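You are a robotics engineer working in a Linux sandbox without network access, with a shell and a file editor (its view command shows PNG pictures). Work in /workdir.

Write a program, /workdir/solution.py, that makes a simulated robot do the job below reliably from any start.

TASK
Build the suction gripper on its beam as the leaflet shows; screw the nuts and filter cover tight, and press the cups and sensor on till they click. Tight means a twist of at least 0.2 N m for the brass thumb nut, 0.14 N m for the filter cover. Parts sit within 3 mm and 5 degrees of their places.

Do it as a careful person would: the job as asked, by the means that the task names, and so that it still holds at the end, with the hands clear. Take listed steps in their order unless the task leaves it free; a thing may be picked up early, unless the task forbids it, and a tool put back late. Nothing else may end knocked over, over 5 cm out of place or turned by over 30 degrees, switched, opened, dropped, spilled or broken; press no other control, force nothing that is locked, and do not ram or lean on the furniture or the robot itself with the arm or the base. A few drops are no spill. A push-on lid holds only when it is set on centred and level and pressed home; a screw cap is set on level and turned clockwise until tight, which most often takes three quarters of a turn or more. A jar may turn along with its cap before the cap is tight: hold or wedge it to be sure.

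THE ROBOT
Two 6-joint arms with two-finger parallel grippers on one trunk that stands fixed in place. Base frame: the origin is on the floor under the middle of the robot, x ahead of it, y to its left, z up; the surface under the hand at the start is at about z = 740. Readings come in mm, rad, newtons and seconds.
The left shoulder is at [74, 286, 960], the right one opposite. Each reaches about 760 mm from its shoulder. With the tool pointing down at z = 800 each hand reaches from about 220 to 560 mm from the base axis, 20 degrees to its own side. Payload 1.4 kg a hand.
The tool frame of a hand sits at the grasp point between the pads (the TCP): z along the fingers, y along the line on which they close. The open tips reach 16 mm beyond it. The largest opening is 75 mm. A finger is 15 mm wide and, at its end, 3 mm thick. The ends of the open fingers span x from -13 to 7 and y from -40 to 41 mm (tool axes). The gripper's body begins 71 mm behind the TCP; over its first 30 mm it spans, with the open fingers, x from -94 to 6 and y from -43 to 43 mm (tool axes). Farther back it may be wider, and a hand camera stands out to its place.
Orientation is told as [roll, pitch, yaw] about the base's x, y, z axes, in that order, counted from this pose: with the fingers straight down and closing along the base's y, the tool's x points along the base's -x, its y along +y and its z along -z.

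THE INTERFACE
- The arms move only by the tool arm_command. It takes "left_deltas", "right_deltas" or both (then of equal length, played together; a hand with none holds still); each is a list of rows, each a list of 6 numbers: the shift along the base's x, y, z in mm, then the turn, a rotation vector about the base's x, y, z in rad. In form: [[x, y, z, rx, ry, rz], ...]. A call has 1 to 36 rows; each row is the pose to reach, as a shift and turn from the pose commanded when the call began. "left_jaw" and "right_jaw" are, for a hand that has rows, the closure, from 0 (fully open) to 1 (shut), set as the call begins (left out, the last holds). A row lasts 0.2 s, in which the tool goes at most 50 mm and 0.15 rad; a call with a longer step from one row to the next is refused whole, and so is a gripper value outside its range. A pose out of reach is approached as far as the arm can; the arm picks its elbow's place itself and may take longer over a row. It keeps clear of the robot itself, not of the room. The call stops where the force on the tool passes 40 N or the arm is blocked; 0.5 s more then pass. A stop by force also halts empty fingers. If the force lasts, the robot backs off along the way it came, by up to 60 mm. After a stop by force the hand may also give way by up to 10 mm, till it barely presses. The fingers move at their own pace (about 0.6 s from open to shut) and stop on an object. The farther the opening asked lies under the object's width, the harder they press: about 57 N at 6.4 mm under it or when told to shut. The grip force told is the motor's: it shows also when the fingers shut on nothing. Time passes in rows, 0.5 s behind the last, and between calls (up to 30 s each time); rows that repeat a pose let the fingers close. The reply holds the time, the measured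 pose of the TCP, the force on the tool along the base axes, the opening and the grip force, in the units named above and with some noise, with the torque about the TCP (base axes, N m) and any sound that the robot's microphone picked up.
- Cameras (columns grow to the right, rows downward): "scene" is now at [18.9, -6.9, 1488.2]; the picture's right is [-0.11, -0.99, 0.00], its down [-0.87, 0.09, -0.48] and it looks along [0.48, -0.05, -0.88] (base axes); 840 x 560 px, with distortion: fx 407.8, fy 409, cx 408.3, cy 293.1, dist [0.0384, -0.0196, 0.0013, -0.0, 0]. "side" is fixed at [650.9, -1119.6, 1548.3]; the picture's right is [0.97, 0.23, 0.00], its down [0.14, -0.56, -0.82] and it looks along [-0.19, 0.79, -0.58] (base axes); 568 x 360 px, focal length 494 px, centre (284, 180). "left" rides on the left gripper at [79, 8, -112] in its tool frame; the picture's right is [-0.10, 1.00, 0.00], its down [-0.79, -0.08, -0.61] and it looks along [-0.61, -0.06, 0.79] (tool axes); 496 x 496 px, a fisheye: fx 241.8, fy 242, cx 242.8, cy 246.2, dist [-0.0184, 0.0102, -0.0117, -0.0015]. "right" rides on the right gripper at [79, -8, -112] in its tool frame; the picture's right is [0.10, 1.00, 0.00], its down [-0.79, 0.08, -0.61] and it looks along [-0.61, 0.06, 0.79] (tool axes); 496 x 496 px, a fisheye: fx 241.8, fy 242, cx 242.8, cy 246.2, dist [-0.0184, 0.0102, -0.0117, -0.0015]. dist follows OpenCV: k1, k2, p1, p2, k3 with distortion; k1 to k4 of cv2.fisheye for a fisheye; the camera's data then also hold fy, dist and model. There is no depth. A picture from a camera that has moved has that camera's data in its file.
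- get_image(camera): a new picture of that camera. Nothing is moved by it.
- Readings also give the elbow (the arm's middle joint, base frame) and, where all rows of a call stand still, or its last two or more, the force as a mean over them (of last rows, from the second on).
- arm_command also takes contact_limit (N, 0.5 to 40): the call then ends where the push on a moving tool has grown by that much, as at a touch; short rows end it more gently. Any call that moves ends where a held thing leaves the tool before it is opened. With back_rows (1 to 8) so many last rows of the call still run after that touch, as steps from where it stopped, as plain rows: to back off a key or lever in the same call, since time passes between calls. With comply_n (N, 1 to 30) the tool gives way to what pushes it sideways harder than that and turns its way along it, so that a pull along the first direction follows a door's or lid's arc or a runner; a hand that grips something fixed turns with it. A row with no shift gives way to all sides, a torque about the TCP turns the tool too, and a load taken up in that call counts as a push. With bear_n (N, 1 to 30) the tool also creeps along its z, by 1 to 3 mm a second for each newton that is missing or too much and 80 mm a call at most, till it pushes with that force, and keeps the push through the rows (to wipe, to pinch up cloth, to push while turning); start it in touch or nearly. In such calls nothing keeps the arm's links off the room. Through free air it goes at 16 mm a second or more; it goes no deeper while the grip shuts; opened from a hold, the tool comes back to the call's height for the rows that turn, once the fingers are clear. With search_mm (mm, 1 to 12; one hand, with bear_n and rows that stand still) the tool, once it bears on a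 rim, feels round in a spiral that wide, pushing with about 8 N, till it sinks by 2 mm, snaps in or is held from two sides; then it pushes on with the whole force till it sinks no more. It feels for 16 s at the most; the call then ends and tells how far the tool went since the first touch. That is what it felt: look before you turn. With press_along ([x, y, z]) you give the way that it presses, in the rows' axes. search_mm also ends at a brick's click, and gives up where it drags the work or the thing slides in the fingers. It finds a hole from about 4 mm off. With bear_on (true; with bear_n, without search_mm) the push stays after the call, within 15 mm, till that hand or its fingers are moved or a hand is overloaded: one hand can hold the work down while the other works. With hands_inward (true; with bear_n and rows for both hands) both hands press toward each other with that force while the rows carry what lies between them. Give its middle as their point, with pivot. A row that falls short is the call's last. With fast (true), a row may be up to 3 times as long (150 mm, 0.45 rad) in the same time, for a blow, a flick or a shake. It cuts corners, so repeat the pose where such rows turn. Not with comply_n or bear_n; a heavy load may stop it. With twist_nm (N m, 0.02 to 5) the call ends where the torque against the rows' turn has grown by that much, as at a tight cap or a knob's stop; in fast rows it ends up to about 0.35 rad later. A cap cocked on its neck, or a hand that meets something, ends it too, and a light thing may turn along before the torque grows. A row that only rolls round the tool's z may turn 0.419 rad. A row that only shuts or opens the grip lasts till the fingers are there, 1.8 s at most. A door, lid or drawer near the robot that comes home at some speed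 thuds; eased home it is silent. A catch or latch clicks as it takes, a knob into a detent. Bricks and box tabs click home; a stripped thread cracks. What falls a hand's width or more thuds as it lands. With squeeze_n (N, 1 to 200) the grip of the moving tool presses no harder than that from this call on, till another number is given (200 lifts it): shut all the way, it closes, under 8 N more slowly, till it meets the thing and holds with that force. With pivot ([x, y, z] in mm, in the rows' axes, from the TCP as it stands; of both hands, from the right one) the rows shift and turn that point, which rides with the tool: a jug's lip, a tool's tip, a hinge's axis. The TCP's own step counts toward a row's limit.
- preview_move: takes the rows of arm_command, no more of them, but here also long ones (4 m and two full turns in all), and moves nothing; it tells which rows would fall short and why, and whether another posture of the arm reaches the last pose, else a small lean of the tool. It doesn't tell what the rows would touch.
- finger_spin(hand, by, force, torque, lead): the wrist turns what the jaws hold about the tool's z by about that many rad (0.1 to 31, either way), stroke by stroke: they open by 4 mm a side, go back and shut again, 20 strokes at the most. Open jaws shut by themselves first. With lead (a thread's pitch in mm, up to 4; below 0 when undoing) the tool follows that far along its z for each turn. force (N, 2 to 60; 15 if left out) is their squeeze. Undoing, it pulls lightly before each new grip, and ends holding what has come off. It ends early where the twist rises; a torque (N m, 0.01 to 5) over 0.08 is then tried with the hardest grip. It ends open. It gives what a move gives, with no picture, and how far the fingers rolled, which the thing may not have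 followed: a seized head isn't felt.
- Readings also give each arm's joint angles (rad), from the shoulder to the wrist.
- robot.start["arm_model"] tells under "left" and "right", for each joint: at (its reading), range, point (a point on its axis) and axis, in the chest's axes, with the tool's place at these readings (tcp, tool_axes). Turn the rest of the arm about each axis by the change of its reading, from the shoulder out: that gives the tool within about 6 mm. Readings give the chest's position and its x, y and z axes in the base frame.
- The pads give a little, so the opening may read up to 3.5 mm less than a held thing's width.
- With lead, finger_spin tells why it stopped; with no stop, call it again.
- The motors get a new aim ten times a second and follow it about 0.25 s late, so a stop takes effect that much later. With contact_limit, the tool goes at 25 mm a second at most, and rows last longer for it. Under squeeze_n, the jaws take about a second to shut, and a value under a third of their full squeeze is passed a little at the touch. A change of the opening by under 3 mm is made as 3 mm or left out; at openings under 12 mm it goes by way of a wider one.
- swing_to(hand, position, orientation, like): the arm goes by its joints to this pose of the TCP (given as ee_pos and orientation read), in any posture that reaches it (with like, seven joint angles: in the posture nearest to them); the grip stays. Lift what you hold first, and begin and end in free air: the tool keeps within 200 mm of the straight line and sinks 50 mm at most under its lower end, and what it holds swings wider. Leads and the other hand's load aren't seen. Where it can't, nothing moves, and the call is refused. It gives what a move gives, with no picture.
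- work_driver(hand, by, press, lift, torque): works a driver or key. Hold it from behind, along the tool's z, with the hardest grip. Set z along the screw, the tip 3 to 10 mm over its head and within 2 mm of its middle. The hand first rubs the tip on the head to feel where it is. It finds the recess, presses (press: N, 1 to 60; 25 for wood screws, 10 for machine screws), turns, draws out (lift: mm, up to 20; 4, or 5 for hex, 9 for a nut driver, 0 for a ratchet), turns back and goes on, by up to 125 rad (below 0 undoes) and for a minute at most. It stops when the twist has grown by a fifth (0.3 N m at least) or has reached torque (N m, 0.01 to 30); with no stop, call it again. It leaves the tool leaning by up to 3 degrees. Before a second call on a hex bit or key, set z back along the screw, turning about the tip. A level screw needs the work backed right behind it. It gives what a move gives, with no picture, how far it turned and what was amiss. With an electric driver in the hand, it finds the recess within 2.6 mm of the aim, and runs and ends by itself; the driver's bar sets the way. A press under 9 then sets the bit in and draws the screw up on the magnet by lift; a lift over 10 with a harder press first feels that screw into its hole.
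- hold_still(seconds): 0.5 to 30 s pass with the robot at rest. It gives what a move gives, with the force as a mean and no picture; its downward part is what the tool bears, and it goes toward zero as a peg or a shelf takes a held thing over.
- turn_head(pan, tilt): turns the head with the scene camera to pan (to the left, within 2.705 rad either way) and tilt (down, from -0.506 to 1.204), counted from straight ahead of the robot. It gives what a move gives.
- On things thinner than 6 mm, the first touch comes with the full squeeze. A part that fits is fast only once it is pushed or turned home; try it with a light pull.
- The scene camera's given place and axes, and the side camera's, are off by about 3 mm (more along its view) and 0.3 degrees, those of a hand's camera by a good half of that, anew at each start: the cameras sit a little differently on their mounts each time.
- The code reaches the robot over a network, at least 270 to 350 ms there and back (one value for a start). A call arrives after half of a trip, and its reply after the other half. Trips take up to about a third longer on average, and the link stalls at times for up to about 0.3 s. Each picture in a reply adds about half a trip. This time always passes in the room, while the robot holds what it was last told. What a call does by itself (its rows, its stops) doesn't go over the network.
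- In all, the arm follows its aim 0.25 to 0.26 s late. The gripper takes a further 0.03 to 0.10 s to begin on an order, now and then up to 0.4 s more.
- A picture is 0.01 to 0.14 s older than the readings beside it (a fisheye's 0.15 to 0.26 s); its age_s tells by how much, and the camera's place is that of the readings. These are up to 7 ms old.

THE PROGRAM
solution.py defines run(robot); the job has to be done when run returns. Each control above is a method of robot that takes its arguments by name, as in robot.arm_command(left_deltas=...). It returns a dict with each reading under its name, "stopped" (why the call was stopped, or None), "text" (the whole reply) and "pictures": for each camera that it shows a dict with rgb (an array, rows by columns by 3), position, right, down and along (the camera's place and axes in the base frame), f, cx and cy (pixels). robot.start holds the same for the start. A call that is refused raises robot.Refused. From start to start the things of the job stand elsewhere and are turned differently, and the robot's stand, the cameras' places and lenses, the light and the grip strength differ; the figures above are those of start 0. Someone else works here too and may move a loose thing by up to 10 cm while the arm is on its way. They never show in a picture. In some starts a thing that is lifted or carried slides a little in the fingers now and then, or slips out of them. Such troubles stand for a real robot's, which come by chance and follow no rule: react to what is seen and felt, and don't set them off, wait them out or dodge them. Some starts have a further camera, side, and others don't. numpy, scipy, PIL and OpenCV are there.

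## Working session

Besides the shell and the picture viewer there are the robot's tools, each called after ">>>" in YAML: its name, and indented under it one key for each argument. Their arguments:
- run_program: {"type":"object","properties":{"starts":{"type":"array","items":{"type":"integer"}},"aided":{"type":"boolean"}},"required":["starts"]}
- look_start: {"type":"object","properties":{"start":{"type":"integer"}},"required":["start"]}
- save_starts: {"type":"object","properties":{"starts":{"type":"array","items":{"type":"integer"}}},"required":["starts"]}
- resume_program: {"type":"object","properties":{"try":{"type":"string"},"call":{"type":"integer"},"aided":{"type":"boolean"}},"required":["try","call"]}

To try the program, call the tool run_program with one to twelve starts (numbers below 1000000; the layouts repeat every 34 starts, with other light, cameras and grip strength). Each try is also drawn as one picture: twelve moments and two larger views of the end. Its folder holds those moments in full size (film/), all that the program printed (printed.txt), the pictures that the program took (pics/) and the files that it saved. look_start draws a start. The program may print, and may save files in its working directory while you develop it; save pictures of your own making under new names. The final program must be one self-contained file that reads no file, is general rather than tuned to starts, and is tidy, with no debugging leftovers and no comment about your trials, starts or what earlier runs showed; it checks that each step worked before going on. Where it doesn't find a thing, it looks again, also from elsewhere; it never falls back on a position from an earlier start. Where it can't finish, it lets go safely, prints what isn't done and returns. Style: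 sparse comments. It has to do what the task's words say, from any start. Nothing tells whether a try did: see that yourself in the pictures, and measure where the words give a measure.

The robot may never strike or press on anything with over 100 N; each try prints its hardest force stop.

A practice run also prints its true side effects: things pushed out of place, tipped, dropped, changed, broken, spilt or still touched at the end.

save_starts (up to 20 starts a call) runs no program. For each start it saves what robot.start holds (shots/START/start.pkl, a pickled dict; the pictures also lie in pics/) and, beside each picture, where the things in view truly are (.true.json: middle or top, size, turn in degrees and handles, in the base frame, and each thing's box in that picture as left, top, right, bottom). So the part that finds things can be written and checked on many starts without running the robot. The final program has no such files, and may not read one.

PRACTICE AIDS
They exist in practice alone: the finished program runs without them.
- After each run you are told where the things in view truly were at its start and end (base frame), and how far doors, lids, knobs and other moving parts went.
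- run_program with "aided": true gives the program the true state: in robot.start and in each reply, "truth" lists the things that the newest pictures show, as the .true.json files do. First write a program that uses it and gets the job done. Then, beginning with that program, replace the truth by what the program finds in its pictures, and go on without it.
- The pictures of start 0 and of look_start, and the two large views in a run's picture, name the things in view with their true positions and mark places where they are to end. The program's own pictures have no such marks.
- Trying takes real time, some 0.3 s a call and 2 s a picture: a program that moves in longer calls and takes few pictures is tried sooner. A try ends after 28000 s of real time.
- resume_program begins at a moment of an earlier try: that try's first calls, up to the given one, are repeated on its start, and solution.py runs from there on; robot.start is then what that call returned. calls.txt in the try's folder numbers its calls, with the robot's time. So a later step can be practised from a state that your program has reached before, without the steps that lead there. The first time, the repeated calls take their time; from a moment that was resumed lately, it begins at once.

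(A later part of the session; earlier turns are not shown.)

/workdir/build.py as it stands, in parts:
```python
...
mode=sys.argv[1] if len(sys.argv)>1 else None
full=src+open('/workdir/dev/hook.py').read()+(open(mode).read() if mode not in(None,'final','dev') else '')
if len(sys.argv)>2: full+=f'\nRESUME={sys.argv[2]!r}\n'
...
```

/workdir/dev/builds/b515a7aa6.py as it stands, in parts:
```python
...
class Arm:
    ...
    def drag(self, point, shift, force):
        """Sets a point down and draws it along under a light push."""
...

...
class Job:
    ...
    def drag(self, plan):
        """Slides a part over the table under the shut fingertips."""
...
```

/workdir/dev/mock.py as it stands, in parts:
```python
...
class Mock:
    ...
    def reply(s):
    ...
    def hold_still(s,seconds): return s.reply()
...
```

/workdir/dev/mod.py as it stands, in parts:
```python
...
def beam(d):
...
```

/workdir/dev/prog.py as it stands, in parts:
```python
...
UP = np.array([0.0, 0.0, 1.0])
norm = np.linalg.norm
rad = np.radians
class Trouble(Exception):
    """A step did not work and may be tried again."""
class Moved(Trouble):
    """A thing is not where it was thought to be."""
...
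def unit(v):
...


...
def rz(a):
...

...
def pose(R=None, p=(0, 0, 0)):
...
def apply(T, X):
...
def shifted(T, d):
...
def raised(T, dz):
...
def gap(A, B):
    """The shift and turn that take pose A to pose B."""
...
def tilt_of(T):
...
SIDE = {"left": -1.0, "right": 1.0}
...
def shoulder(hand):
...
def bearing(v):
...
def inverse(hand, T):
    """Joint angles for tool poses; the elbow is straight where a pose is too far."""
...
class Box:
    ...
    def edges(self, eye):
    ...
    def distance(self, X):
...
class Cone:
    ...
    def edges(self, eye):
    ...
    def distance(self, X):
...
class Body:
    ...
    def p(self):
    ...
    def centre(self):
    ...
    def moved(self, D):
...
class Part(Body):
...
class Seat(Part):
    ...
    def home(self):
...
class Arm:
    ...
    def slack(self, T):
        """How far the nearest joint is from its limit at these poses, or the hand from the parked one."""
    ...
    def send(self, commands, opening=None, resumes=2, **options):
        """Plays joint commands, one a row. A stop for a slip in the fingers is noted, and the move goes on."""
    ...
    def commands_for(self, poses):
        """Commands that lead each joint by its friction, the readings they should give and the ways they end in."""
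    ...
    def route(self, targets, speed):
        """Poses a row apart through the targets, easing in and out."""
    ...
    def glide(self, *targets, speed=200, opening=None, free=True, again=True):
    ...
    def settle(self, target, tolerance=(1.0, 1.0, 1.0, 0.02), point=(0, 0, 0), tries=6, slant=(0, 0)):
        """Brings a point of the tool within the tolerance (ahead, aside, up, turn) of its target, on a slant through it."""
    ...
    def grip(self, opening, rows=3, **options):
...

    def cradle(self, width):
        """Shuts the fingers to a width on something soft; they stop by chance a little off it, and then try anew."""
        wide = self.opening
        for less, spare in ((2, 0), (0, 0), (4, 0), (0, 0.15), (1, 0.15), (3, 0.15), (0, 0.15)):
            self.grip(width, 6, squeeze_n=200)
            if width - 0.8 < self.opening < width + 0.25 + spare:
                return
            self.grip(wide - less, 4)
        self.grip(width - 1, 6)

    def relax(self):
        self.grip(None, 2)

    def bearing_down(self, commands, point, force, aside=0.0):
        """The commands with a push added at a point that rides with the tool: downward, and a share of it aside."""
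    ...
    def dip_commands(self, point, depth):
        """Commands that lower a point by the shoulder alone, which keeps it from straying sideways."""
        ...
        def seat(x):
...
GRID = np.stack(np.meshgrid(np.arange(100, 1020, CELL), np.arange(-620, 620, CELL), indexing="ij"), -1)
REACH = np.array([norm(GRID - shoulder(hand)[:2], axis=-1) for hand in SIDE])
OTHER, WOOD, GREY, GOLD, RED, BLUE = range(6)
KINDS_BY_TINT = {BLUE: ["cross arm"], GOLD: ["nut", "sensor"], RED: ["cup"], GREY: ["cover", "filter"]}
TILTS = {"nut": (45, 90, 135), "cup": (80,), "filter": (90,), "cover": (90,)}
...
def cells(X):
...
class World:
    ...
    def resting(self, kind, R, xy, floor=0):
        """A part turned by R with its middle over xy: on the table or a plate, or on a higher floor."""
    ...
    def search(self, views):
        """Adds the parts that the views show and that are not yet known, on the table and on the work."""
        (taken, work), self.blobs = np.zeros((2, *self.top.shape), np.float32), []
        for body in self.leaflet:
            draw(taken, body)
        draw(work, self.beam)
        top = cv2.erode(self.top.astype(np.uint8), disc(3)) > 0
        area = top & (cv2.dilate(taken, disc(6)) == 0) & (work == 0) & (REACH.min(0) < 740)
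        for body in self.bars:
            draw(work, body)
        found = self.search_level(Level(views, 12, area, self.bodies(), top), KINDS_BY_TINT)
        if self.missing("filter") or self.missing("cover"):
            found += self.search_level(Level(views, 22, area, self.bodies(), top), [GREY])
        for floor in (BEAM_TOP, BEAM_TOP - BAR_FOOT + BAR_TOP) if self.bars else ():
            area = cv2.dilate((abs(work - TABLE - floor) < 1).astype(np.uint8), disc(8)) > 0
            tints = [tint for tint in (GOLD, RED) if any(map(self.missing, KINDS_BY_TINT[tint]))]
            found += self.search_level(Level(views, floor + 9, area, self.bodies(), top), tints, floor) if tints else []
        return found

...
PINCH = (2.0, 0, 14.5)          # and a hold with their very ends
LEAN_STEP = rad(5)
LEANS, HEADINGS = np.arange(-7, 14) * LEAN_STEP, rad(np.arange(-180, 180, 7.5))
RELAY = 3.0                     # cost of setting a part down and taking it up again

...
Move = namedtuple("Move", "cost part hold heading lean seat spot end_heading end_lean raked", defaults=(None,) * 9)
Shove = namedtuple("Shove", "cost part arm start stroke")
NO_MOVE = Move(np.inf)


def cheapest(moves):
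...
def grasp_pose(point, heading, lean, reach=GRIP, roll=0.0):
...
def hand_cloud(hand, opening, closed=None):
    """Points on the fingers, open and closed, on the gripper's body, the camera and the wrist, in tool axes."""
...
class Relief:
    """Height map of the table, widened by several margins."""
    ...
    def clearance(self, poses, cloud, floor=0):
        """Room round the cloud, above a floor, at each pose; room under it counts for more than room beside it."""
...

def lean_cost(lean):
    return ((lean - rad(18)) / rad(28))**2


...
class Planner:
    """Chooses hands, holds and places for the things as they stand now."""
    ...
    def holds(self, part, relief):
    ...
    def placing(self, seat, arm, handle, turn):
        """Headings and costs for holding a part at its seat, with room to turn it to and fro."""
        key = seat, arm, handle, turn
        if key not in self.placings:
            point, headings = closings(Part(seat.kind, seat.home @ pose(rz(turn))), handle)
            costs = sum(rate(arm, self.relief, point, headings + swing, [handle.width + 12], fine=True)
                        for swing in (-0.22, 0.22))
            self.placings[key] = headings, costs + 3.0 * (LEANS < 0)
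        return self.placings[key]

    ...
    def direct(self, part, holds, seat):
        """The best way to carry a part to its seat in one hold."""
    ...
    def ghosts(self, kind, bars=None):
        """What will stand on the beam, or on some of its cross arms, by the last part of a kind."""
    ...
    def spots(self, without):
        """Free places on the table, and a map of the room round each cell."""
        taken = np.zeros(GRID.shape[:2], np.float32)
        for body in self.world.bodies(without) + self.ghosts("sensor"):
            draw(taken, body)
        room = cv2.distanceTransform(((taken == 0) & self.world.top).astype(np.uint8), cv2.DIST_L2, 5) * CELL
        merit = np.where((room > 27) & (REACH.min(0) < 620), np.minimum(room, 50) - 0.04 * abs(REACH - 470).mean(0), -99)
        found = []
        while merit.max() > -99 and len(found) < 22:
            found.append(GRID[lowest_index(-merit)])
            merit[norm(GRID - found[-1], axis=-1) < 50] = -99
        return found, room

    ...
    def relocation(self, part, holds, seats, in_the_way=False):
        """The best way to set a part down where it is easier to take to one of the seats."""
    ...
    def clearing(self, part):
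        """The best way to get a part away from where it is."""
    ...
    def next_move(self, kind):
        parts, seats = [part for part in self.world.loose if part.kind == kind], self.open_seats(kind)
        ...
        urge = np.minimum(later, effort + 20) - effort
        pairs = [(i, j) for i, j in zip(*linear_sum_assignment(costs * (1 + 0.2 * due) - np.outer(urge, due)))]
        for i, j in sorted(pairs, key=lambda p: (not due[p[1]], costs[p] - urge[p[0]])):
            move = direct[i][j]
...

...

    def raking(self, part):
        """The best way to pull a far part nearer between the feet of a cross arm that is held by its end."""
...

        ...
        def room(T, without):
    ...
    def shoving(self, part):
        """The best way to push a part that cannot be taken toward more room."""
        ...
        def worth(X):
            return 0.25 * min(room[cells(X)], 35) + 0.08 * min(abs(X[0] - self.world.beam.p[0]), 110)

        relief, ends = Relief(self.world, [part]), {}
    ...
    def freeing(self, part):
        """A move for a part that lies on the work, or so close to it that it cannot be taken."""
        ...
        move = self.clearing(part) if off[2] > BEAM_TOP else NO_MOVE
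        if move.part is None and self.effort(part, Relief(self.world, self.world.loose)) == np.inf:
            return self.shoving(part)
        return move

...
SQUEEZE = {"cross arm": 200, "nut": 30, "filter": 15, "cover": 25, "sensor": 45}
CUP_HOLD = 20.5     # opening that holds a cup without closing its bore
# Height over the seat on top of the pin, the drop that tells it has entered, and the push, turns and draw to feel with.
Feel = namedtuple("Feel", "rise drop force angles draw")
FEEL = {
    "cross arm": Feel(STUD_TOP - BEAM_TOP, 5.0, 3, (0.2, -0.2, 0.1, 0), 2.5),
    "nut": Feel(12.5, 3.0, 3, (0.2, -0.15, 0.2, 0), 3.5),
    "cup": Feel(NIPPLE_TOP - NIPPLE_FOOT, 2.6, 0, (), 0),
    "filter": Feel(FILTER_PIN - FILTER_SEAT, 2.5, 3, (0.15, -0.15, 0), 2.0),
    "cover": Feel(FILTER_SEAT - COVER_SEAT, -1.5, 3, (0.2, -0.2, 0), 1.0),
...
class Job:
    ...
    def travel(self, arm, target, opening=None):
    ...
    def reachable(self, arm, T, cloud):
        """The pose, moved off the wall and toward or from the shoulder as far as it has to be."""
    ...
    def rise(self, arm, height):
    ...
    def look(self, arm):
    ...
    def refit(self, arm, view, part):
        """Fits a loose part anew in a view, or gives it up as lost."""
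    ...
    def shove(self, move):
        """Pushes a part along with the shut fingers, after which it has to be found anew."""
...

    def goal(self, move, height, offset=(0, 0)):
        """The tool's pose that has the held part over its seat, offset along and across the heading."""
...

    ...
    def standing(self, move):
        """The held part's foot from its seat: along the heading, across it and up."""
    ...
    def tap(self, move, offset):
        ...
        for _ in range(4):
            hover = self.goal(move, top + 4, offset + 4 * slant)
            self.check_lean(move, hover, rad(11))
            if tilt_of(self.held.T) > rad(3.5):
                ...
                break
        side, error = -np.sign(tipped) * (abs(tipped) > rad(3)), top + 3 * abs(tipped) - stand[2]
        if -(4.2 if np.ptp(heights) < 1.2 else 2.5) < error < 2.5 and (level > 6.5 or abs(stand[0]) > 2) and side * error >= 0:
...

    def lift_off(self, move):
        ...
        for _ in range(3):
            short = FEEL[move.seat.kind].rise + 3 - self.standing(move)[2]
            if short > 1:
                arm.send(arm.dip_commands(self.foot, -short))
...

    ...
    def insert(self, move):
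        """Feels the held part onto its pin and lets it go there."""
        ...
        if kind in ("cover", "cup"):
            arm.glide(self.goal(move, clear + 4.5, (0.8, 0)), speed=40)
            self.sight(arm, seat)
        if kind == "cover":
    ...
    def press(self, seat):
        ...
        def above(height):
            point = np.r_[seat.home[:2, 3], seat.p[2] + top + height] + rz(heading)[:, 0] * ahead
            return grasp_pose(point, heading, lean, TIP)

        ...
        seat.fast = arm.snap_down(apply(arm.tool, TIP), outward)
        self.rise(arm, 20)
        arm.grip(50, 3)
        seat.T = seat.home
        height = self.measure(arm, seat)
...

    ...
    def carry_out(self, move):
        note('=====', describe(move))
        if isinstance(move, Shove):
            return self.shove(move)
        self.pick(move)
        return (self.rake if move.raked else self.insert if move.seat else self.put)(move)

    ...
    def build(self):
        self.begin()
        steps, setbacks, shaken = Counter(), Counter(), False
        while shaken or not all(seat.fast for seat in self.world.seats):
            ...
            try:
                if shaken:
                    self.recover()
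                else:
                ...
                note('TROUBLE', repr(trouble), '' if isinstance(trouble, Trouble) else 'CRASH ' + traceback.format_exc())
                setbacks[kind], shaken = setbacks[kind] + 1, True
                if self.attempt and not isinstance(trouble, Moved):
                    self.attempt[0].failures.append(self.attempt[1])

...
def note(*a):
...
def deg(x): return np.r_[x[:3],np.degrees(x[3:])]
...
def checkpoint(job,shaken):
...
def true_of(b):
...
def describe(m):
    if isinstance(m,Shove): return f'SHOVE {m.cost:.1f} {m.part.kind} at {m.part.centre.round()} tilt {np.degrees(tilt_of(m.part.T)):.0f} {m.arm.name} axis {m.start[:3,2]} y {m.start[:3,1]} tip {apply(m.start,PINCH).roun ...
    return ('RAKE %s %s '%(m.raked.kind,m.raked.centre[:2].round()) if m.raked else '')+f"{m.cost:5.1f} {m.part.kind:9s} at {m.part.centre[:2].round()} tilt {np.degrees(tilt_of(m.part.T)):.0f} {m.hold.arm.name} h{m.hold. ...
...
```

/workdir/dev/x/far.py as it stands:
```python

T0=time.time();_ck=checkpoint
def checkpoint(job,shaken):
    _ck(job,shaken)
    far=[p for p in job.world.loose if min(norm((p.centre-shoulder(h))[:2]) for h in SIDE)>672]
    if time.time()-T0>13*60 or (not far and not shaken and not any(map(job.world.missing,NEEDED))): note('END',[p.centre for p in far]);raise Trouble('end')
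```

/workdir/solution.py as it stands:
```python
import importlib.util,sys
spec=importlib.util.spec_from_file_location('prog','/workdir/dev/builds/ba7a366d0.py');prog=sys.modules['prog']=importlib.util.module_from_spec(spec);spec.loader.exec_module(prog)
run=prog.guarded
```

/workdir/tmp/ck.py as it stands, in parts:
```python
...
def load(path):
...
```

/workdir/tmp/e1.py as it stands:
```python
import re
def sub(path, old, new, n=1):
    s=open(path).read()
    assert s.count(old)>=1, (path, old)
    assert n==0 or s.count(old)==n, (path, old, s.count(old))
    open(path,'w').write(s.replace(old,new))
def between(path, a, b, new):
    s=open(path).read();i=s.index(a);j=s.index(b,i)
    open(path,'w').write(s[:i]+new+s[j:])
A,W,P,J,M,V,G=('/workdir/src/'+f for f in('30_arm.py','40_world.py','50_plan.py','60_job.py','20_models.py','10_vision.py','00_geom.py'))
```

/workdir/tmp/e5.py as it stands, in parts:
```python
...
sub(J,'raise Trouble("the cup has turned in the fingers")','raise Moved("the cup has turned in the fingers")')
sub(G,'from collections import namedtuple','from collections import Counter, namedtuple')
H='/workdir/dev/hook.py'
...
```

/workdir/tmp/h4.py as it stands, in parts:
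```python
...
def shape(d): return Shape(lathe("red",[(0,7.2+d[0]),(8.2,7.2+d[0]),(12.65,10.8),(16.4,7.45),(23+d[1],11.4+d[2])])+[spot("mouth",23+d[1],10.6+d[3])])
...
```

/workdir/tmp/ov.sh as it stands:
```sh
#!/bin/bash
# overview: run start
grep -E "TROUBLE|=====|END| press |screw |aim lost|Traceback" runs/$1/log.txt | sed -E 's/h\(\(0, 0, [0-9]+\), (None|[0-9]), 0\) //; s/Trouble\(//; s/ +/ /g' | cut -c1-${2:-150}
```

```bash
cd /workdir; cp -r src src_bak_0830; cd tmp; cat > f1.py <<'E'
from e1 import *
between(A,'    def cradle(','    def relax(','''    def cradle(self, width):
        """Shuts the fingers to a width on something soft; they stop by chance a little off it, and then try anew."""
        wide, asked = self.opening, width
        for n, less in enumerate((2, 0, 4, 1, 3, 0, 5, 2, 0, 3)):
            self.grip(asked, 6, squeeze_n=200)
            if width - 0.8 < self.opening < width + min(0.25 + 0.08 * n, 0.65):
                return
            asked = np.clip(asked + 0.5 * np.clip(width - self.opening, -0.6, 0.8), width - 0.6, width + 1.2) if n else width
            self.grip(wide - less, 4)
        self.grip(width, 6)

''')
sub(P,'''            self.placings[key] = headings, costs + 3.0 * (LEANS < 0)
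''','''            steep = 0.15 * (np.maximum(LEANS - rad(30), 0) / LEAN_STEP)**2 * (seat.kind == "cup")   # its tilt shows poorly
            self.placings[key] = headings, costs + 3.0 * (LEANS < 0) + steep
''')
sub(P,'''Shove = namedtuple("Shove", "cost part arm start stroke")
''','''Shove = namedtuple("Shove", "cost part arm start stroke")
Drag = namedtuple("Drag", Shove._fields)
''')
between(P,'''        pairs = [(i, j) for i, j in zip(*linear''','''    def raking(''','''        pairs = list(zip(*linear_sum_assignment(costs * (1 + 0.2 * due) - np.outer(urge, due))))
        for i, j in sorted(pairs, key=lambda p: (not due[p[1]], costs[p] - urge[p[0]])):
            move = direct[i][j]
            if move.cost > relayed[i, j] + 0.5:
                move = cheapest([move, self.relocation(parts[i], holds[i], [seats[j]])])
            if np.isfinite(move.cost):
                return self.rescue(move) or move
        return self.way_out([part for part, cost in zip(parts, effort) if cost > 6] or parts)

    def way_out(self, parts):
        """A move that helps with parts none of which can be brought to a seat as things stand."""
        move = cheapest(self.dragging(part) for part in parts if distance(part.centre) > FAR)
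        if move.part:
            return move
        neighbours = {other for part in parts for other in self.world.loose
                      if other is not part and norm(other.centre - part.centre) < other.shape.radius + 50}
        move = cheapest(map(self.clearing, [*parts, *neighbours]))
        return move if move.part else cheapest(self.shoving(part) for part in parts if distance(part.centre) <= FAR)

    def rescue(self, move):
        """A move for a part that this cross arm and what goes on it would shut in, or that is out of reach."""
        if move.seat is None or move.part.kind != "cross arm":
            return None
        bars, bare = self.world.bars + [move.seat], Relief(self.world, self.world.loose)
        for part in sorted(self.world.loose, key=lambda part: part.p[0]):
            if part is not move.part and part.centre[0] > self.world.beam.p[0] - 150:
                later = self.effort(part, Relief(self.world, [part], self.ghosts(part.kind, bars)))
                if later > 4 and (later > self.effort(part, Relief(self.world, [part])) + 1.5 or self.effort(part, bare) > 7):
                    best = self.fetching(part) if self.effort(part, bare) > 14 and part.kind != "cross arm" else NO_MOVE
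                    if best.cost < 60:
                        return best
                    best = self.clearing(part)
                    if best.cost < 40:
                        return best
        return None

    def fetching(self, part):
        """The best way to bring a far part nearer; a sensor would jam in the rake, and a cup tips under the fingers."""
        for way in {"sensor": [self.dragging], "nut": [self.raking, self.dragging]}.get(part.kind, [self.raking]):
            move = way(part)
            if move.cost < 60:
                return move
        return NO_MOVE

    def dragging(self, part):
        """The best way to draw a far part nearer under the shut fingertips."""
        relief, moves = Relief(self.world, [part]), []
        arm = min(self.arms, key=lambda arm: norm(part.centre - shoulder(arm.name)))
        outline, cloud = apply(part.T, part.shape.edges(UP)[0]) + 3 * UP, hand_cloud(arm.name, 0)
        radial = bearing(part.centre - shoulder(arm.name))
        angles = np.array(list(itertools.product(radial + HEADINGS[20:29], rad(np.arange(30, 76, 2.5)), rad([0, -40, 40, -80, 80]))))
        hands = np.array([grasp_pose(np.r_[part.centre[:2], outline[:, 2].max()], *angle[:2], PINCH, angle[2]) for angle in angles])
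        effort = lean_cost(angles[:, 1]) + 1.5 * abs(angles[:, 2]) + 20 * np.maximum(0.45 - arm.slack(hands), 0)**2
        effort = effort + 12 * np.maximum(0.95 - inverse(arm.name, hands)[:, 2], 0)**2
        keep = (arm.slack(hands) > 0.12) & (arm.slack(raised(hands, 14)) > 0.06)
        for way in [-rz(radial + angle)[:, 0] for angle in HEADINGS[14:35:2]] if keep.any() else ():
            T, costs, least = hands[keep], effort[keep], 12.0
            costs = costs + sum(3 for spot, tried in self.world.shoved if norm(spot - part.centre) < 8 and tried @ way > 0.9)
            for pull in range(0, 101, 10):
                there = shifted(T, pull * way)
                least = np.minimum(least, relief.clearance(there, cloud) * (arm.slack(there) > 0.12))
                least = np.minimum(least, relief.clearance(pose(None, pull * way)[None], outline))
                T, costs, least = T[least > 1.5], costs[least > 1.5], least[least > 1.5]
                if not len(T):
                    break
                total, end = costs + 0.14 * np.maximum(7.5 - least, 0)**2, part.centre + pull * way
                if distance(end) < distance(part.centre) - 12:
                    total = total + 0.1 * max(distance(end) - 640, 0)
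                    moves.append(Drag(total.min(), part, arm, T[total.argmin()], pull * way))
        moves = [move._replace(cost=move.cost + min(self.effort(part.moved(pose(None, move.stroke)), relief), 20))
                 for move in sorted(moves, key=lambda move: move.cost)[:24:2]]
        return cheapest(moves if len(self.world.shoved) < 14 else [])

''')
sub(P,'''def lean_cost(lean):''','''def distance(point):
    """How far a point is from the nearer shoulder, seen from above."""
    return REACH.min(0)[cells(point)]


def lean_cost(lean):''')
sub(P,'''RELAY = 3.0  ''','''FAR = 680                       # a part farther than this from the shoulders is hard to take
RELAY = 3.0  ''')
sub(P,'''            return 0.25 * min(room[cells(X)], 35) + 0.08 * min(abs(X[0] - self.world.beam.p[0]), 110)
''','''            aside = min(abs(X[0] - self.world.beam.p[0]), 110)
            return 0.25 * min(room[cells(X)], 35) + 0.08 * aside - 0.4 * max(distance(X) - FAR, 0)
''')
sub(P,'''        if move.part is None and self.effort(part, Relief(self.world, self.world.loose)) == np.inf:
            return self.shoving(part)
''','''        if move.part is None and self.effort(part, Relief(self.world, self.world.loose)) == np.inf:
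            return self.shoving(part) if distance(part.centre) <= FAR or off[0] < 85 else self.dragging(part)
''')
sub(W,'''REACH = np.array([norm(GRID - shoulder(hand)[:2], axis=-1) for hand in SIDE])
''','''REACH = np.array([norm(GRID - shoulder(hand)[:2], axis=-1) for hand in SIDE])
NEAREST = REACH.min(0)
''')
sub(W,'(REACH.min(0) < 740)','(NEAREST < 750)')
sub(P,'return REACH.min(0)[cells(point)]','return NEAREST[cells(point)]')
sub(P,'(REACH.min(0) < 620)','(NEAREST < 620)')
sub(J,'''    def goal(self, move, height''','''    def drag(self, move):
        """Draws a part along under the shut fingertips, after which it has to be found anew."""
        arm, part = move.arm, move.part
        before, cloud = part.centre, hand_cloud(arm.name, 0)
        self.world.shoved.append((part.centre, unit(move.stroke)))

        def above(height):
            return shifted(move.start, (part.centre - before) * [1, 1, 0] + height * UP)

        self.travel(arm, self.reachable(arm, above(35), cloud), 50)
        self.refit(arm, self.look(arm), part)
        if norm(part.centre - before) > 6:
            raise Moved(f"the {part.kind} lies elsewhere")
        arm.glide(self.reachable(arm, above(14), cloud), speed=50, opening=0)
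        self.look(arm)
        arm.glide(above(4), speed=40, free=False)
        arm.settle(above(3), (2, 2, 2.5, 0.04), PINCH, 3)
        note('drag from', deg(gap(above(0), arm.tool)), arm.force, true_of(part))
        self.world.loose.remove(part)
        self.last_seen = part.centre + move.stroke
        arm.send(arm.dip_commands(apply(arm.tool, PINCH), 9))
        start, tip = arm.tool, apply(arm.tool, PINCH)
        commands = arm.commands_for(arm.route([shifted(start, move.stroke)], 35))[0]
        arm.send(arm.bearing_down(commands + commands[-1:] * 2, tip, 5))
        note('drag', deg(gap(above(0), start)), deg(gap(shifted(start, move.stroke), arm.tool)), arm.force)
        arm.relax()
        self.rise(arm, 25)

    def goal(self, move, height''')
sub(J,'''        if isinstance(move, Shove):
            return self.shove(move)
''','''        if not isinstance(move, Move):
            return (self.shove if isinstance(move, Shove) else self.drag)(move)
''')
sub(J,'''            hover = self.goal(move, top + 4, offset + 4 * slant)
''','''            hover = self.goal(move, top + HOVER, offset + HOVER * slant)
''')
sub(J,'''CUP_HOLD = 20.5     # opening that holds a cup without closing its bore
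''','''CUP_HOLD = 20.5     # opening that holds a cup without closing its bore
HOVER = 6.0         # height over its pin at which a cup is lined up
PATIENCE = 1200     # seconds that may pass without a part being made fast
''')
sub(J,'''            short = FEEL[move.seat.kind].rise + 3 - self.standing(move)[2]
''','''            short = FEEL[move.seat.kind].rise + HOVER - 1.5 - self.standing(move)[2]
''')
sub(J,'''            arm.glide(self.goal(move, clear + 4.5, (0.8, 0)), speed=40)
''','''            arm.glide(self.goal(move, clear + (HOVER if kind == "cup" else 4.5), (0.8, 0)), speed=40)
''')
sub(J,'''        side, error = -np.sign(tipped)''','''        if min(heights) > top + 3.5 and np.ptp(heights) < 1.5 < len(heights) and arm.force[2] > 3:
            raise Trouble("the hand does not get down to the pin")
        side, error = -np.sign(tipped)''')
sub(J,'''            point = np.r_[seat.home[:2, 3], seat.p[2] + top + height] + rz(heading)[:, 0] * ahead
''','''            point = np.r_[(seat.home[:2, 3] + seat.p[:2]) / 2, seat.p[2] + top + height] + rz(heading)[:, 0] * ahead
''')
sub(J,'''        self.rise(arm, 20)
        arm.grip(50, 3)
''','''        if not seat.fast and norm(gap(above(0), arm.tool)[:2]) < 9:
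            arm.glide(above(2), speed=15, free=False)      # a squashed cup springs off if let go at once
        self.rise(arm, 20)
        arm.grip(50, 3)
''')
between(J,'''        steps, setbacks, shaken =''','''            try:
                if shaken:''','''        progress, shaken = {}, False
        while shaken or not all(seat.fast for seat in self.world.seats):
            now, self.attempt = max(arm.reply["t"] for arm in self.arms), None
            kind = next((seat.kind for seat in self.world.seats if not seat.fast), "sensor")
            stage = progress.setdefault(sum(seat.fast for seat in self.world.seats), [])
            stage.append(now)
            checkpoint(self, shaken)
            if now - stage[0] > PATIENCE or len(stage) > 80:
                raise Trouble(f"the {kind} takes too many tries")
''')
sub(J,'''                setbacks[kind], shaken = setbacks[kind] + 1, True
''','''                shaken = True
''')
sub('/workdir/dev/hook.py','''    if isinstance(m,Shove): return f'SHOVE {m.cost''','''    if not isinstance(m,Move): return f'{type(m).__name__.upper()} {m.cost''')
E
python3 f1.py; cd ..; grep -n "Counter" src/*; grep -n "def moved" -A4 src/*.py; python3 build.py; python3 dev/lint.py dev/prog.py; python3 -c "
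import sys;sys.path.insert(0,'dev');from prog import *
print(np.degrees(HEADINGS[20:29]),np.degrees(HEADINGS[14:35:2]))"; python3 tmp/c1.py 050_start65 836 840 right | cut -c1-200;  python3 tmp/c1.py 050_start65 886 890 right | cut -c1-200; ls runs/050_start42/ck | sort -n | awk '$1+0>1350' | head -8;  ls runs/050_start66/ck | sort -n | head -4
```

```text
src/00_geom.py:13:from collections import Counter, namedtuple
src/10_vision.py:137:    def moved(self, D):
src/10_vision.py-138-        return Body(self.shape, D @ self.T)
src/10_vision.py-139-
src/10_vision.py-140-
src/10_vision.py-141-def rays_near(solid, eye, D):
unused globals ['Counter', 'guarded', 'my_start', 'overlay']
unused methods []
stored, never read []
unknown attrs ['MARGINS', 'OFFSETS', 'STEP', '__dict__']
long lines 14 lines 2995
[-30.  -22.5 -15.   -7.5   0.    7.5  15.   22.5  30. ] [-75. -60. -45. -30. -15.   0.  15.  30.  45.  60.  75.]
836 2014.1 4 [ -6.23  -3.95 -32.67  -0.03   0.05   0.  ] {} pos [547.1  24.7 842.9] F [-2.8 -1.2  6.1] q [0.567, 0.745, 1.695, -0.325, 1.489, -0.028] None
838 2016.5 4 [ 1.35  1.83  6.35  0.01 -0.01  0.  ] {} pos [547.2  24.9 843.3] F [-1.9 -1.5  7.1] q [0.567, 0.745, 1.695, -0.325, 1.489, -0.028] None
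840 2018.6 2 [ 5.15  3.26 26.87  0.03 -0.04  0.  ] {} pos [547.2  25.1 844.9] F [-0.9 -1.2  4.9] q [0.567, 0.744, 1.695, -0.323, 1.489, -0.028] None
886 2084.0 4 [ -7.33  -4.7  -37.89  -0.04   0.06   0.  ] {} pos [546.7  28.2 845.4] F [-4.7 -3.3  9. ] q [0.559, 0.747, 1.691, -0.332, 1.449, 0.005] None
888 2086.5 4 [ 2.25  1.41 10.37  0.01 -0.02  0.  ] {} pos [546.6  28.4 846.1] F [-2.6 -3.1  8.7] q [0.559, 0.747, 1.691, -0.33, 1.45, 0.005] None
890 2088.5 2 [ 4.69  2.75 25.43  0.02 -0.04 -0.  ] {} pos [547.2  28.2 847.4] F [-0.6 -1.6  4.7] q [0.559, 0.744, 1.689, -0.33, 1.45, 0.005] None
1375.pkl
1380.pkl
1395.pkl
1414.pkl
1472.pkl
1492.pkl
1511.pkl
1568.pkl
30.pkl
54.pkl
74.pkl
92.pkl
```

```bash
cd /workdir/tmp; cat > f2.py <<'E'
from e1 import *
sub(G,'from collections import Counter, namedtuple','from collections import namedtuple')
between(P,'''        moves = [move._replace(cost=move.cost + min(self.effort(part.moved''','''        return cheapest(moves if''','''        moves = sorted(moves, key=lambda move: move.cost)[:24:2]
        later = [self.effort(Part(part.kind, shifted(part.T, move.stroke)), relief) for move in moves]
        moves = [move._replace(cost=move.cost + min(cost, 20)) for move, cost in zip(moves, later)]
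''')
E
python3 f2.py; cd ..; python3 build.py; cd tmp; cat > r1.py <<'E'
from ck import *
import time
for path in sys.argv[1:]:
    j=load(path);w=j.world;P=Planner(w,j.arms)
    print(path,'beam',w.beam.p,[s.kind[:3] for s in w.fitted])
    bare=Relief(w,w.loose)
    for p in w.loose:
        d=distance(p.centre)
        if d>675:
            t=time.time();m=P.dragging(p)
            print('  ',p.kind,p.centre.round(),round(np.degrees(tilt_of(p.T))),'dist',round(d),'effort bare',round(P.effort(p,bare),1),'now',round(P.effort(p,Relief(w,[p])),1),round(time.time()-t,1),'s')
            if m.part: print('     ',describe(m),'after',P.effort(Part(p.kind,shifted(p.T,m.stroke)),Relief(w,[p])))
    kind=next((s.kind for s in w.seats if not s.fast))
    if any(p.kind==kind for p in w.loose):
        m=P.next_move(kind);print('  next',describe(m) if m.part else None)
E
python3 r1.py 050_start66/ck/30.pkl 050_start66/ck/92.pkl 050_start42/ck/1380.pkl 050_start42/ck/1395.pkl 050_start50/ck/30.pkl 050_start50/ck/97.pkl 050_start50/ck/1422.pkl;  bash ov.sh 050_start42 200 2>/dev/null | awk '$1>=1370' | head; cd ..;  bash tmp/ov.sh 050_start42 200 | awk '$1>=1370' | head
```

```text
050_start66/ck/30.pkl beam [599.67  23.13 740.  ] []
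   sensor [ 777. -241.  749.] 90 dist 720 effort bare inf now inf 0.6 s
      DRAG 4.7 sensor at [ 777. -241.  749.] tilt 90 right axis [ 0.85  0.18 -0.5 ] y [-0.48  0.68 -0.56] tip [ 777. -241.  761.] stroke [-80.  -7.  -0.] after 1.1309169433050543
  next   4.7 nut       at [665. 178.] tilt 0 left h((0, 0, 13), None, 0) o42 pick(0,35) -> [422. 220.] (-15,35)
050_start66/ck/92.pkl beam [599.67  23.13 740.  ] []
   sensor [ 780. -245.  749.] 90 dist 722 effort bare inf now inf 0.5 s
      DRAG 4.6 sensor at [ 780. -245.  749.] tilt 90 right axis [ 0.84  0.29 -0.46] y [-0.53  0.62 -0.57] tip [ 780. -245.  761.] stroke [-98.  18.  -0.] after 0.8875394136685102
  next DRAG 4.6 sensor at [ 780. -245.  749.] tilt 90 right axis [ 0.84  0.29 -0.46] y [-0.53  0.62 -0.57] tip [ 780. -245.  761.] stroke [-98.  18.  -0.]
050_start42/ck/1380.pkl beam [592.51  31.87 740.  ] ['cro', 'cro', 'cro', 'cro', 'nut', 'nut', 'nut', 'nut', 'cup', 'cup', 'cup', 'cup', 'cup', 'cup', 'cup', 'cup', 'fil', 'cov']
050_start42/ck/1395.pkl beam [592.51  31.87 740.  ] ['cro', 'cro', 'cro', 'cro', 'nut', 'nut', 'nut', 'nut', 'cup', 'cup', 'cup', 'cup', 'cup', 'cup', 'cup', 'cup', 'fil', 'cov']
050_start50/ck/30.pkl beam [640.29  28.06 740.  ] []
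   cup [ 778. -179.  752.] 0 dist 727 effort bare 21.5 now 21.5 0.7 s
      DRAG 7.9 cup at [ 778. -179.  752.] tilt 0 right axis [ 0.81  0.37 -0.46] y [-0.59  0.57 -0.57] tip [ 778. -179.  766.] stroke [-69. -57.  -0.] after 2.12102503952427
   cup [ 779. -128.  752.] 0 dist 738 effort bare inf now inf 0.4 s
  next RAKE cup [ 778. -179.]  15.2 cross arm at [504. 124.] tilt 0 right h((0, -56, 22), 0, 0) o38 pick(89,50) -> [ 706. -201.] (17,50)
050_start50/ck/97.pkl beam [640.29  28.06 740.  ] []
   cup [ 779. -128.  752.] 0 dist 738 effort bare inf now inf 0.3 s
  next   3.7 cross arm at [449. 119.] tilt 0 right h((0, 0, 22), 0, 0) o38 pick(99,45) -> SEAT [ 640. -111.] (0,45)
050_start50/ck/1422.pkl beam [640.29  28.06 740.  ] ['cro', 'cro', 'cro', 'cro', 'nut', 'nut', 'nut', 'nut', 'cup', 'cup', 'cup', 'cup', 'cup', 'cup']
   cup [ 779. -128.  752.] 0 dist 738 effort bare inf now inf 0.4 s
  next None
1375 3100.8 ===== 16.0 sensor at [ 699. -211.] tilt 90 right o46 pick(23,45) -> [428. 135.] (60,45)
1378 3108.8 TROUBLE Moved('the sensor is not where it was') 
1386 3125.5 ===== SHOVE 0.6 sensor at [ 773. -211. 749.] tilt 90 right axis [ 0.82 0. -0.57] y [0. 1. 0.] tip [ 744. -211. 754.] stroke [15. 0. 0.]
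1403 3167.0 ===== SHOVE 0.6 sensor at [ 777. -204. 749.] tilt 90 right axis [ 0.82 0. -0.57] y [0. 1. 0.] tip [ 755. -225. 754.] stroke [11. 11. 0.]
1462 3312.7 ===== SHOVE 0.6 sensor at [ 778. -211. 749.] tilt 90 right axis [ 0.82 0. -0.57] y [0. 1. 0.] tip [ 750. -223. 754.] stroke [14. 6. 0.]
1480 3356.6 ===== SHOVE 0.9 sensor at [ 778. -206. 749.] tilt 90 right axis [ 0.79 0.21 -0.57] y [-0.57 0.58 -0.58] tip [ 750. -194. 754.] stroke [14. -6. 0.]
1500 3411.6 ===== SHOVE 0.9 sensor at [ 780. -207. 749.] tilt 90 right axis [ 0.79 0.21 -0.57] y [-0.57 0.58 -0.58] tip [ 757. -184. 754.] stroke [ 11. -11. 0.]
1559 3558.7 ===== SHOVE 0.4 sensor at [ 787. -208. 749.] tilt 90 right axis [ 0.79 0.21 -0.57] y [-0.57 0.58 -0.58] tip [ 765. -231. 754.] stroke [11. 11. 0.]
1656 3788.9 TROUBLE 'no sensor was found') 
1739 3982.8 TROUBLE 'no sensor was found') 
```

```bash
cd /workdir/tmp; cat > r2.py <<'E'
from ck import *
import time
j=load('050_start42/ck/1380.pkl');w=j.world
for xy in [(773,-211),(770,-150),(750,-100),(730,-50),(760,-280),(780,-330),(760,200),(775,300)]:
    w.loose=[w.resting('sensor',rz(.4)@ry(np.pi/2),np.array(xy,float))];p=w.loose[0]
    P=Planner(w,j.arms);t=time.time();m=P.freeing(p);f=m.part is not None
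    m=m if f else P.next_move('sensor')
    print(xy,round(distance(p.centre)),round(P.effort(p,Relief(w,[p])),1),f,describe(m) if m.part else None,round(time.time()-t,1))
    if isinstance(m,Drag): print('     after',P.effort(Part(p.kind,shifted(p.T,m.stroke)),Relief(w,[p])))
E
python3 r2.py
```

```text
(773, -211) 718 inf False DRAG 4.6 sensor at [ 773. -211.  749.] tilt 90 right axis [ 0.84  0.22 -0.5 ] y [-0.5   0.66 -0.56] tip [ 773. -211.  761.] stroke [-83. -34.  -0.] 0.6
     after 1.1256609889216156
(770, -150) 726 inf False None 0.5
(750, -100) 718 inf False None 0.5
(730, -50) 715 inf False None 0.7
(760, -280) 700 inf False DRAG 3.3 sensor at [ 760. -280.  749.] tilt 90 right axis [ 0.82  0.02 -0.57] y [-0.03  1.    0.  ] tip [ 760. -280.  761.] stroke [-67. -20.  -0.] 1.1
     after 1.162696878884604
(780, -330) 721 inf False DRAG 4.8 sensor at [ 780. -330.  749.] tilt 90 right axis [ 0.86  0.08 -0.5 ] y [-0.39  0.73 -0.56] tip [ 780. -330.  761.] stroke [-84.  54.  -0.] 0.8
     after 1.1516106059680538
(760, 200) 707 inf False None 0.5
(775, 300) 715 inf False DRAG 4.7 sensor at [775. 300. 749.] tilt 90 left axis [ 0.88 -0.12 -0.46] y [0.39 0.72 0.57] tip [775. 300. 761.] stroke [-97.  26.  -0.] 0.5
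     after 0.9151770598740908
```

```bash
cd /workdir; rm -rf runs/045_* runs/049_*; sed -i 's/13\*60/7*60/' dev/x/far.py; python3 build.py dev/x/far.py; df -h . | tail -1
```

```text
/dev/vda        252G   31G   51G  38% /
```

>>> run_program:
  starts: [32,66]
  aided: true

```text
start 32: the program ran to its end; ended at 341 s after 152 calls; force stops 0; side effects: none; picture: runs/051_start32/film.png
truly, at the start (base frame, mm): blue cross arm middle [433.0, 163.0, 763.0], turned -86.0 degrees; blue cross arm middle [678.0, -122.0, 763.0], turned -9.0 degrees; blue cross arm middle [373.0, 319.0, 763.0], turned -25.0 degrees; blue cross arm middle [470.0, 347.0, 763.0], turned 2.0 degrees; white filter element middle [400.0, -289.0, 751.0], turned -22.0 degrees; brass thumb nut middle [709.0, 416.0, 747.0], turned -153.0 degrees; red suction cup middle [519.0, -59.0, 751.0], turned 127.0 degrees; red suction cup middle [509.0, -253.0, 751.0], turned -155.0 degrees; brass thumb nut middle [608.0, 322.0, 755.0], turned -8.0 degrees; red suction cup middle [414.0, -48.0, 759.0], turned -134.0 degrees; red suction cup middle [429.0, -340.0, 751.0], turned 132.0 degrees; brass thumb nut middle [444.0, 68.0, 747.0], turned 139.0 degrees; red suction cup middle [432.0, -211.0, 751.0], turned -81.0 degrees; red suction cup middle [521.0, 109.0, 751.0], turned -123.0 degrees; brass thumb nut middle [659.0, 182.0, 747.0], turned -5.0 degrees; red suction cup middle [684.0, 100.0, 751.0], turned 180.0 degrees
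truly, at the end (base frame, mm): blue cross arm middle [433.0, 163.0, 763.0], turned -86.0 degrees; blue cross arm middle [593.0, -112.0, 798.0], turned -90.0 degrees; blue cross arm middle [373.0, 319.0, 763.0], turned -25.0 degrees; blue cross arm middle [470.0, 347.0, 763.0], turned 2.0 degrees; white filter element middle [400.0, -289.0, 751.0], turned -22.0 degrees; brass thumb nut middle [709.0, 416.0, 747.0], turned -153.0 degrees; red suction cup middle [519.0, -59.0, 751.0], turned 127.0 degrees; red suction cup middle [509.0, -253.0, 751.0], turned -155.0 degrees; brass thumb nut middle [608.0, 322.0, 755.0], turned -8.0 degrees; red suction cup middle [414.0, -48.0, 759.0], turned -134.0 degrees; red suction cup middle [429.0, -340.0, 751.0], turned 132.0 degrees; brass thumb nut middle [444.0, 68.0, 747.0], turned 139.0 degrees; red suction cup middle [432.0, -211.0, 751.0], turned -81.0 degrees; red suction cup middle [521.0, 109.0, 751.0], turned -123.0 degrees; brass thumb nut middle [414.0, 222.0, 747.0], turned -25.0 degrees; red suction cup middle [684.0, 100.0, 751.0], turned 180.0 degrees
Stopped: end
Not done: cross arm, cross arm, cross arm, nut, nut, nut, nut, cup, cup, cup, cup, cup, cup, cup, cup, filter, cover, sensor

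start 66: the program ran to its end; ended at 313 s after 142 calls; force stops 0; side effects: none; picture: runs/051_start66/film.png
truly, at the start (base frame, mm): blue cross arm middle [433.0, 163.0, 763.0], turned -86.0 degrees; blue cross arm middle [678.0, -122.0, 763.0], turned -9.0 degrees; blue cross arm middle [373.0, 319.0, 763.0], turned -25.0 degrees; blue cross arm middle [470.0, 347.0, 763.0], turned 2.0 degrees; white filter element middle [400.0, -289.0, 751.0], turned -22.0 degrees; brass thumb nut middle [709.0, 416.0, 747.0], turned -153.0 degrees; red suction cup middle [519.0, -59.0, 751.0], turned 127.0 degrees; red suction cup middle [509.0, -253.0, 751.0], turned -155.0 degrees; brass thumb nut middle [608.0, 322.0, 755.0], turned -8.0 degrees; red suction cup middle [414.0, -48.0, 759.0], turned -134.0 degrees; red suction cup middle [429.0, -340.0, 751.0], turned 132.0 degrees; brass thumb nut middle [444.0, 68.0, 747.0], turned 139.0 degrees; red suction cup middle [432.0, -211.0, 751.0], turned -81.0 degrees; red suction cup middle [521.0, 109.0, 751.0], turned -123.0 degrees; brass thumb nut middle [659.0, 182.0, 747.0], turned -5.0 degrees; red suction cup middle [684.0, 100.0, 751.0], turned 180.0 degrees
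truly, at the end (base frame, mm): blue cross arm middle [433.0, 163.0, 763.0], turned -86.0 degrees; blue cross arm middle [593.0, -112.0, 798.0], turned -90.0 degrees; blue cross arm middle [373.0, 319.0, 763.0], turned -25.0 degrees; blue cross arm middle [470.0, 347.0, 763.0], turned 2.0 degrees; white filter element middle [400.0, -289.0, 751.0], turned -22.0 degrees; brass thumb nut middle [709.0, 416.0, 747.0], turned -153.0 degrees; red suction cup middle [519.0, -59.0, 751.0], turned 127.0 degrees; red suction cup middle [509.0, -253.0, 751.0], turned -155.0 degrees; brass thumb nut middle [608.0, 322.0, 755.0], turned -8.0 degrees; red suction cup middle [414.0, -48.0, 759.0], turned -134.0 degrees; red suction cup middle [429.0, -340.0, 751.0], turned 132.0 degrees; brass thumb nut middle [444.0, 68.0, 747.0], turned 139.0 degrees; red suction cup middle [432.0, -211.0, 751.0], turned -81.0 degrees; red suction cup middle [521.0, 109.0, 751.0], turned -123.0 degrees; brass thumb nut middle [414.0, 224.0, 747.0], turned -16.0 degrees; red suction cup middle [684.0, 100.0, 751.0], turned 180.0 degrees
Stopped: end
Not done: cross arm, cross arm, cross arm, nut, nut, nut, nut, cup, cup, cup, cup, cup, cup, cup, cup, filter, cover, sensor
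```

```bash
cd /workdir; for s in 32 66; do grep -E "=====|TROUBLE|drag|END|blob.*sensor',|refit sensor|!" runs/051_start$s/log.txt | cut -c1-210; echo; done
```

```text
  30   65.0   blob ['nut', 'sensor'] 0 [ 769.03 -238.63] 0.89 0.44 ('sensor', array([ 772.1, -236.6,  749. ]), 90)
  37  101.9   blob ['nut', 'sensor'] 0 [ 768.26 -241.18] 0.89 0.32 ('sensor', array([ 769.5, -241.3,  749. ]), 90)
  37  101.9 =====   4.6 nut       at [662. 183.] tilt 0 left h((0, 0, 13), None, 0) o42 pick(7,35) -> [418. 222.] (-15,35)
  58  147.9 =====  13.3 cross arm at [ 680. -118.] tilt 0 right h((0, 56.15, 35), None, 0) o28 pick(15,40) -> [ 435. -398.] (-60,40)
  79  192.1 =====   3.6 cover     at [ 514. -128.] tilt 0 right h((0, 0, 24), None, 0) o46 pick(22,20) -> [390.  38.] (45,20)
  98  228.5 ===== DRAG 7.4 sensor at [ 770. -241.  749.] tilt 90 right axis [ 0.82  0.29 -0.5 ] y [-0.56  0.61 -0.56] tip [ 770. -241.  761.] stroke [-98.  18.  -0.]
 100  235.6   refit sensor 0.22 119 [-0.39  0.29 -0.74 -0.3   0.32 -0.33] [ 769.51 -241.28  749.  ]
 104  242.8 drag from [-0.44 -0.66  3.84  0.06  0.08  0.13] [-0.2  0.5 -0.8] []
 106  249.8 drag [-1.35  0.86  0.8   0.07  0.34  0.29] [-0.75 -2.67 -4.31 -0.2   0.64 -0.57] [4.64 0.17 1.59]
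 115  267.8   blob ['nut', 'sensor'] 0 [ 675.23 -223.97] 0.89 0.55 ('sensor', array([ 677.1, -223.7,  749. ]), 90)
 115  267.8 =====   1.6 cross arm at [ 489. -392.] tilt 0 right h((0, 0, 22), 0, 0) o38 pick(5,35) -> SEAT [ 596. -112.] (-0,35)
 151  335.3 END []
    if time.time()-T0>7*60 or (not far and not shaken and not any(map(job.world.missing,NEEDED))): note('END',[p.centre for p in far]);raise Trouble('end')

  30   63.4   blob ['nut', 'sensor'] 0 [ 774.29 -242.13] 0.88 0.67 ('sensor', array([ 777.1, -240.9,  749. ]), 90)
  37   94.2   blob ['nut', 'sensor'] 0 [ 775.68 -245.15] 0.89 0.31 ('sensor', array([ 780.7, -243.9,  749. ]), 90)
  37   94.2 =====   4.7 nut       at [665. 179.] tilt 0 left h((0, 0, 13), None, 0) o42 pick(0,35) -> [422. 220.] (-15,35)
  58  139.8 =====  13.3 cross arm at [ 683. -127.] tilt 0 right h((0, 56.15, 35), None, 0) o28 pick(15,40) -> [ 430. -402.] (-60,40)
  76  179.6 =====   3.6 cover     at [ 518. -133.] tilt 0 right h((0, 0, 24), None, 0) o46 pick(22,20) -> [ 505. -320.] (0,20)
  95  216.1 ===== DRAG 7.6 sensor at [ 781. -244.  749.] tilt 90 right axis [ 0.84  0.3  -0.46] y [-0.53  0.62 -0.57] tip [ 781. -244.  761.] stroke [-98.  18.  -0.]
  97  222.4   refit sensor 0.47 73 [-1.18 -2.86 -1.18  0.06  1.07  0.43] [ 780.68 -243.91  749.  ]
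 101  229.8 drag from [-0.76 -0.31  3.29 -0.    0.36  0.07] [-0.5  0.1  0.4] []
 103  236.7 drag [-0.71 -0.14  1.72  0.02  0.4   0.12] [-0.84 -3.11 -4.09 -0.38  0.61 -0.9 ] [ 4.51 -0.24  1.5 ]
 112  255.4   blob ['nut', 'sensor'] 0 [ 681.26 -230.44] 0.89 0.48 ('sensor', array([ 683.3, -229.7,  749. ]), 90)
 112  255.4 =====   1.6 cross arm at [ 481. -399.] tilt 0 right h((0, 0, 22), 0, 0) o38 pick(4,35) -> SEAT [ 599. -116.] (-0,35)
 141  307.4 END []
    if time.time()-T0>7*60 or (not far and not shaken and not any(map(job.world.missing,NEEDED))): note('END',[p.centre for p in far]);raise Trouble('end')
```

```bash
cd /workdir; cat > solution.py <<'E'
import time
def run(robot):
    a = time.strftime("%X")
    for _ in range(12):
        robot.hold_still(seconds=2)
    print(a, time.strftime("%X"))
E
```

```text
(no output)
```

>>> run_program:
  starts: [32]
  aided: true

```text
start 32: the program ran to its end; ended at 34 s after 12 calls; force stops 0; side effects: none; picture: runs/052_start32/film.png
truly, at the start (base frame, mm): blue cross arm middle [433.0, 163.0, 763.0], turned -86.0 degrees; blue cross arm middle [678.0, -122.0, 763.0], turned -9.0 degrees; blue cross arm middle [373.0, 319.0, 763.0], turned -25.0 degrees; blue cross arm middle [470.0, 347.0, 763.0], turned 2.0 degrees; white filter element middle [400.0, -289.0, 751.0], turned -22.0 degrees; brass thumb nut middle [709.0, 416.0, 747.0], turned -153.0 degrees; red suction cup middle [519.0, -59.0, 751.0], turned 127.0 degrees; red suction cup middle [509.0, -253.0, 751.0], turned -155.0 degrees; brass thumb nut middle [608.0, 322.0, 755.0], turned -8.0 degrees; red suction cup middle [414.0, -48.0, 759.0], turned -134.0 degrees; red suction cup middle [429.0, -340.0, 751.0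], turned 132.0 degrees; brass thumb nut middle [444.0, 68.0, 747.0], turned 139.0 degrees; red suction cup middle [432.0, -211.0, 751.0], turned -81.0 degrees; red suction cup middle [521.0, 109.0, 751.0], turned -123.0 degrees; brass thumb nut middle [659.0, 182.0, 747.0], turned -5.0 degrees; red suction cup middle [684.0, 100.0, 751.0], turned 180.0 degrees
truly, at the end (base frame, mm): blue cross arm middle [433.0, 163.0, 763.0], turned -86.0 degrees; blue cross arm middle [678.0, -122.0, 763.0], turned -9.0 degrees; blue cross arm middle [373.0, 319.0, 763.0], turned -25.0 degrees; blue cross arm middle [470.0, 347.0, 763.0], turned 2.0 degrees; white filter element middle [400.0, -289.0, 751.0], turned -22.0 degrees; brass thumb nut middle [709.0, 416.0, 747.0], turned -153.0 degrees; red suction cup middle [519.0, -59.0, 751.0], turned 127.0 degrees; red suction cup middle [509.0, -253.0, 751.0], turned -155.0 degrees; brass thumb nut middle [608.0, 322.0, 755.0], turned -8.0 degrees; red suction cup middle [414.0, -48.0, 759.0], turned -134.0 degrees; red suction cup middle [429.0, -340.0, 751.0], turned 132.0 degrees; brass thumb nut middle [444.0, 68.0, 747.0], turned 139.0 degrees; red suction cup middle [432.0, -211.0, 751.0], turned -81.0 degrees; red suction cup middle [521.0, 109.0, 751.0], turned -123.0 degrees; brass thumb nut middle [659.0, 182.0, 747.0], turned -5.0 degrees; red suction cup middle [684.0, 100.0, 751.0], turned 180.0 degrees
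08:35:34 08:35:53
```

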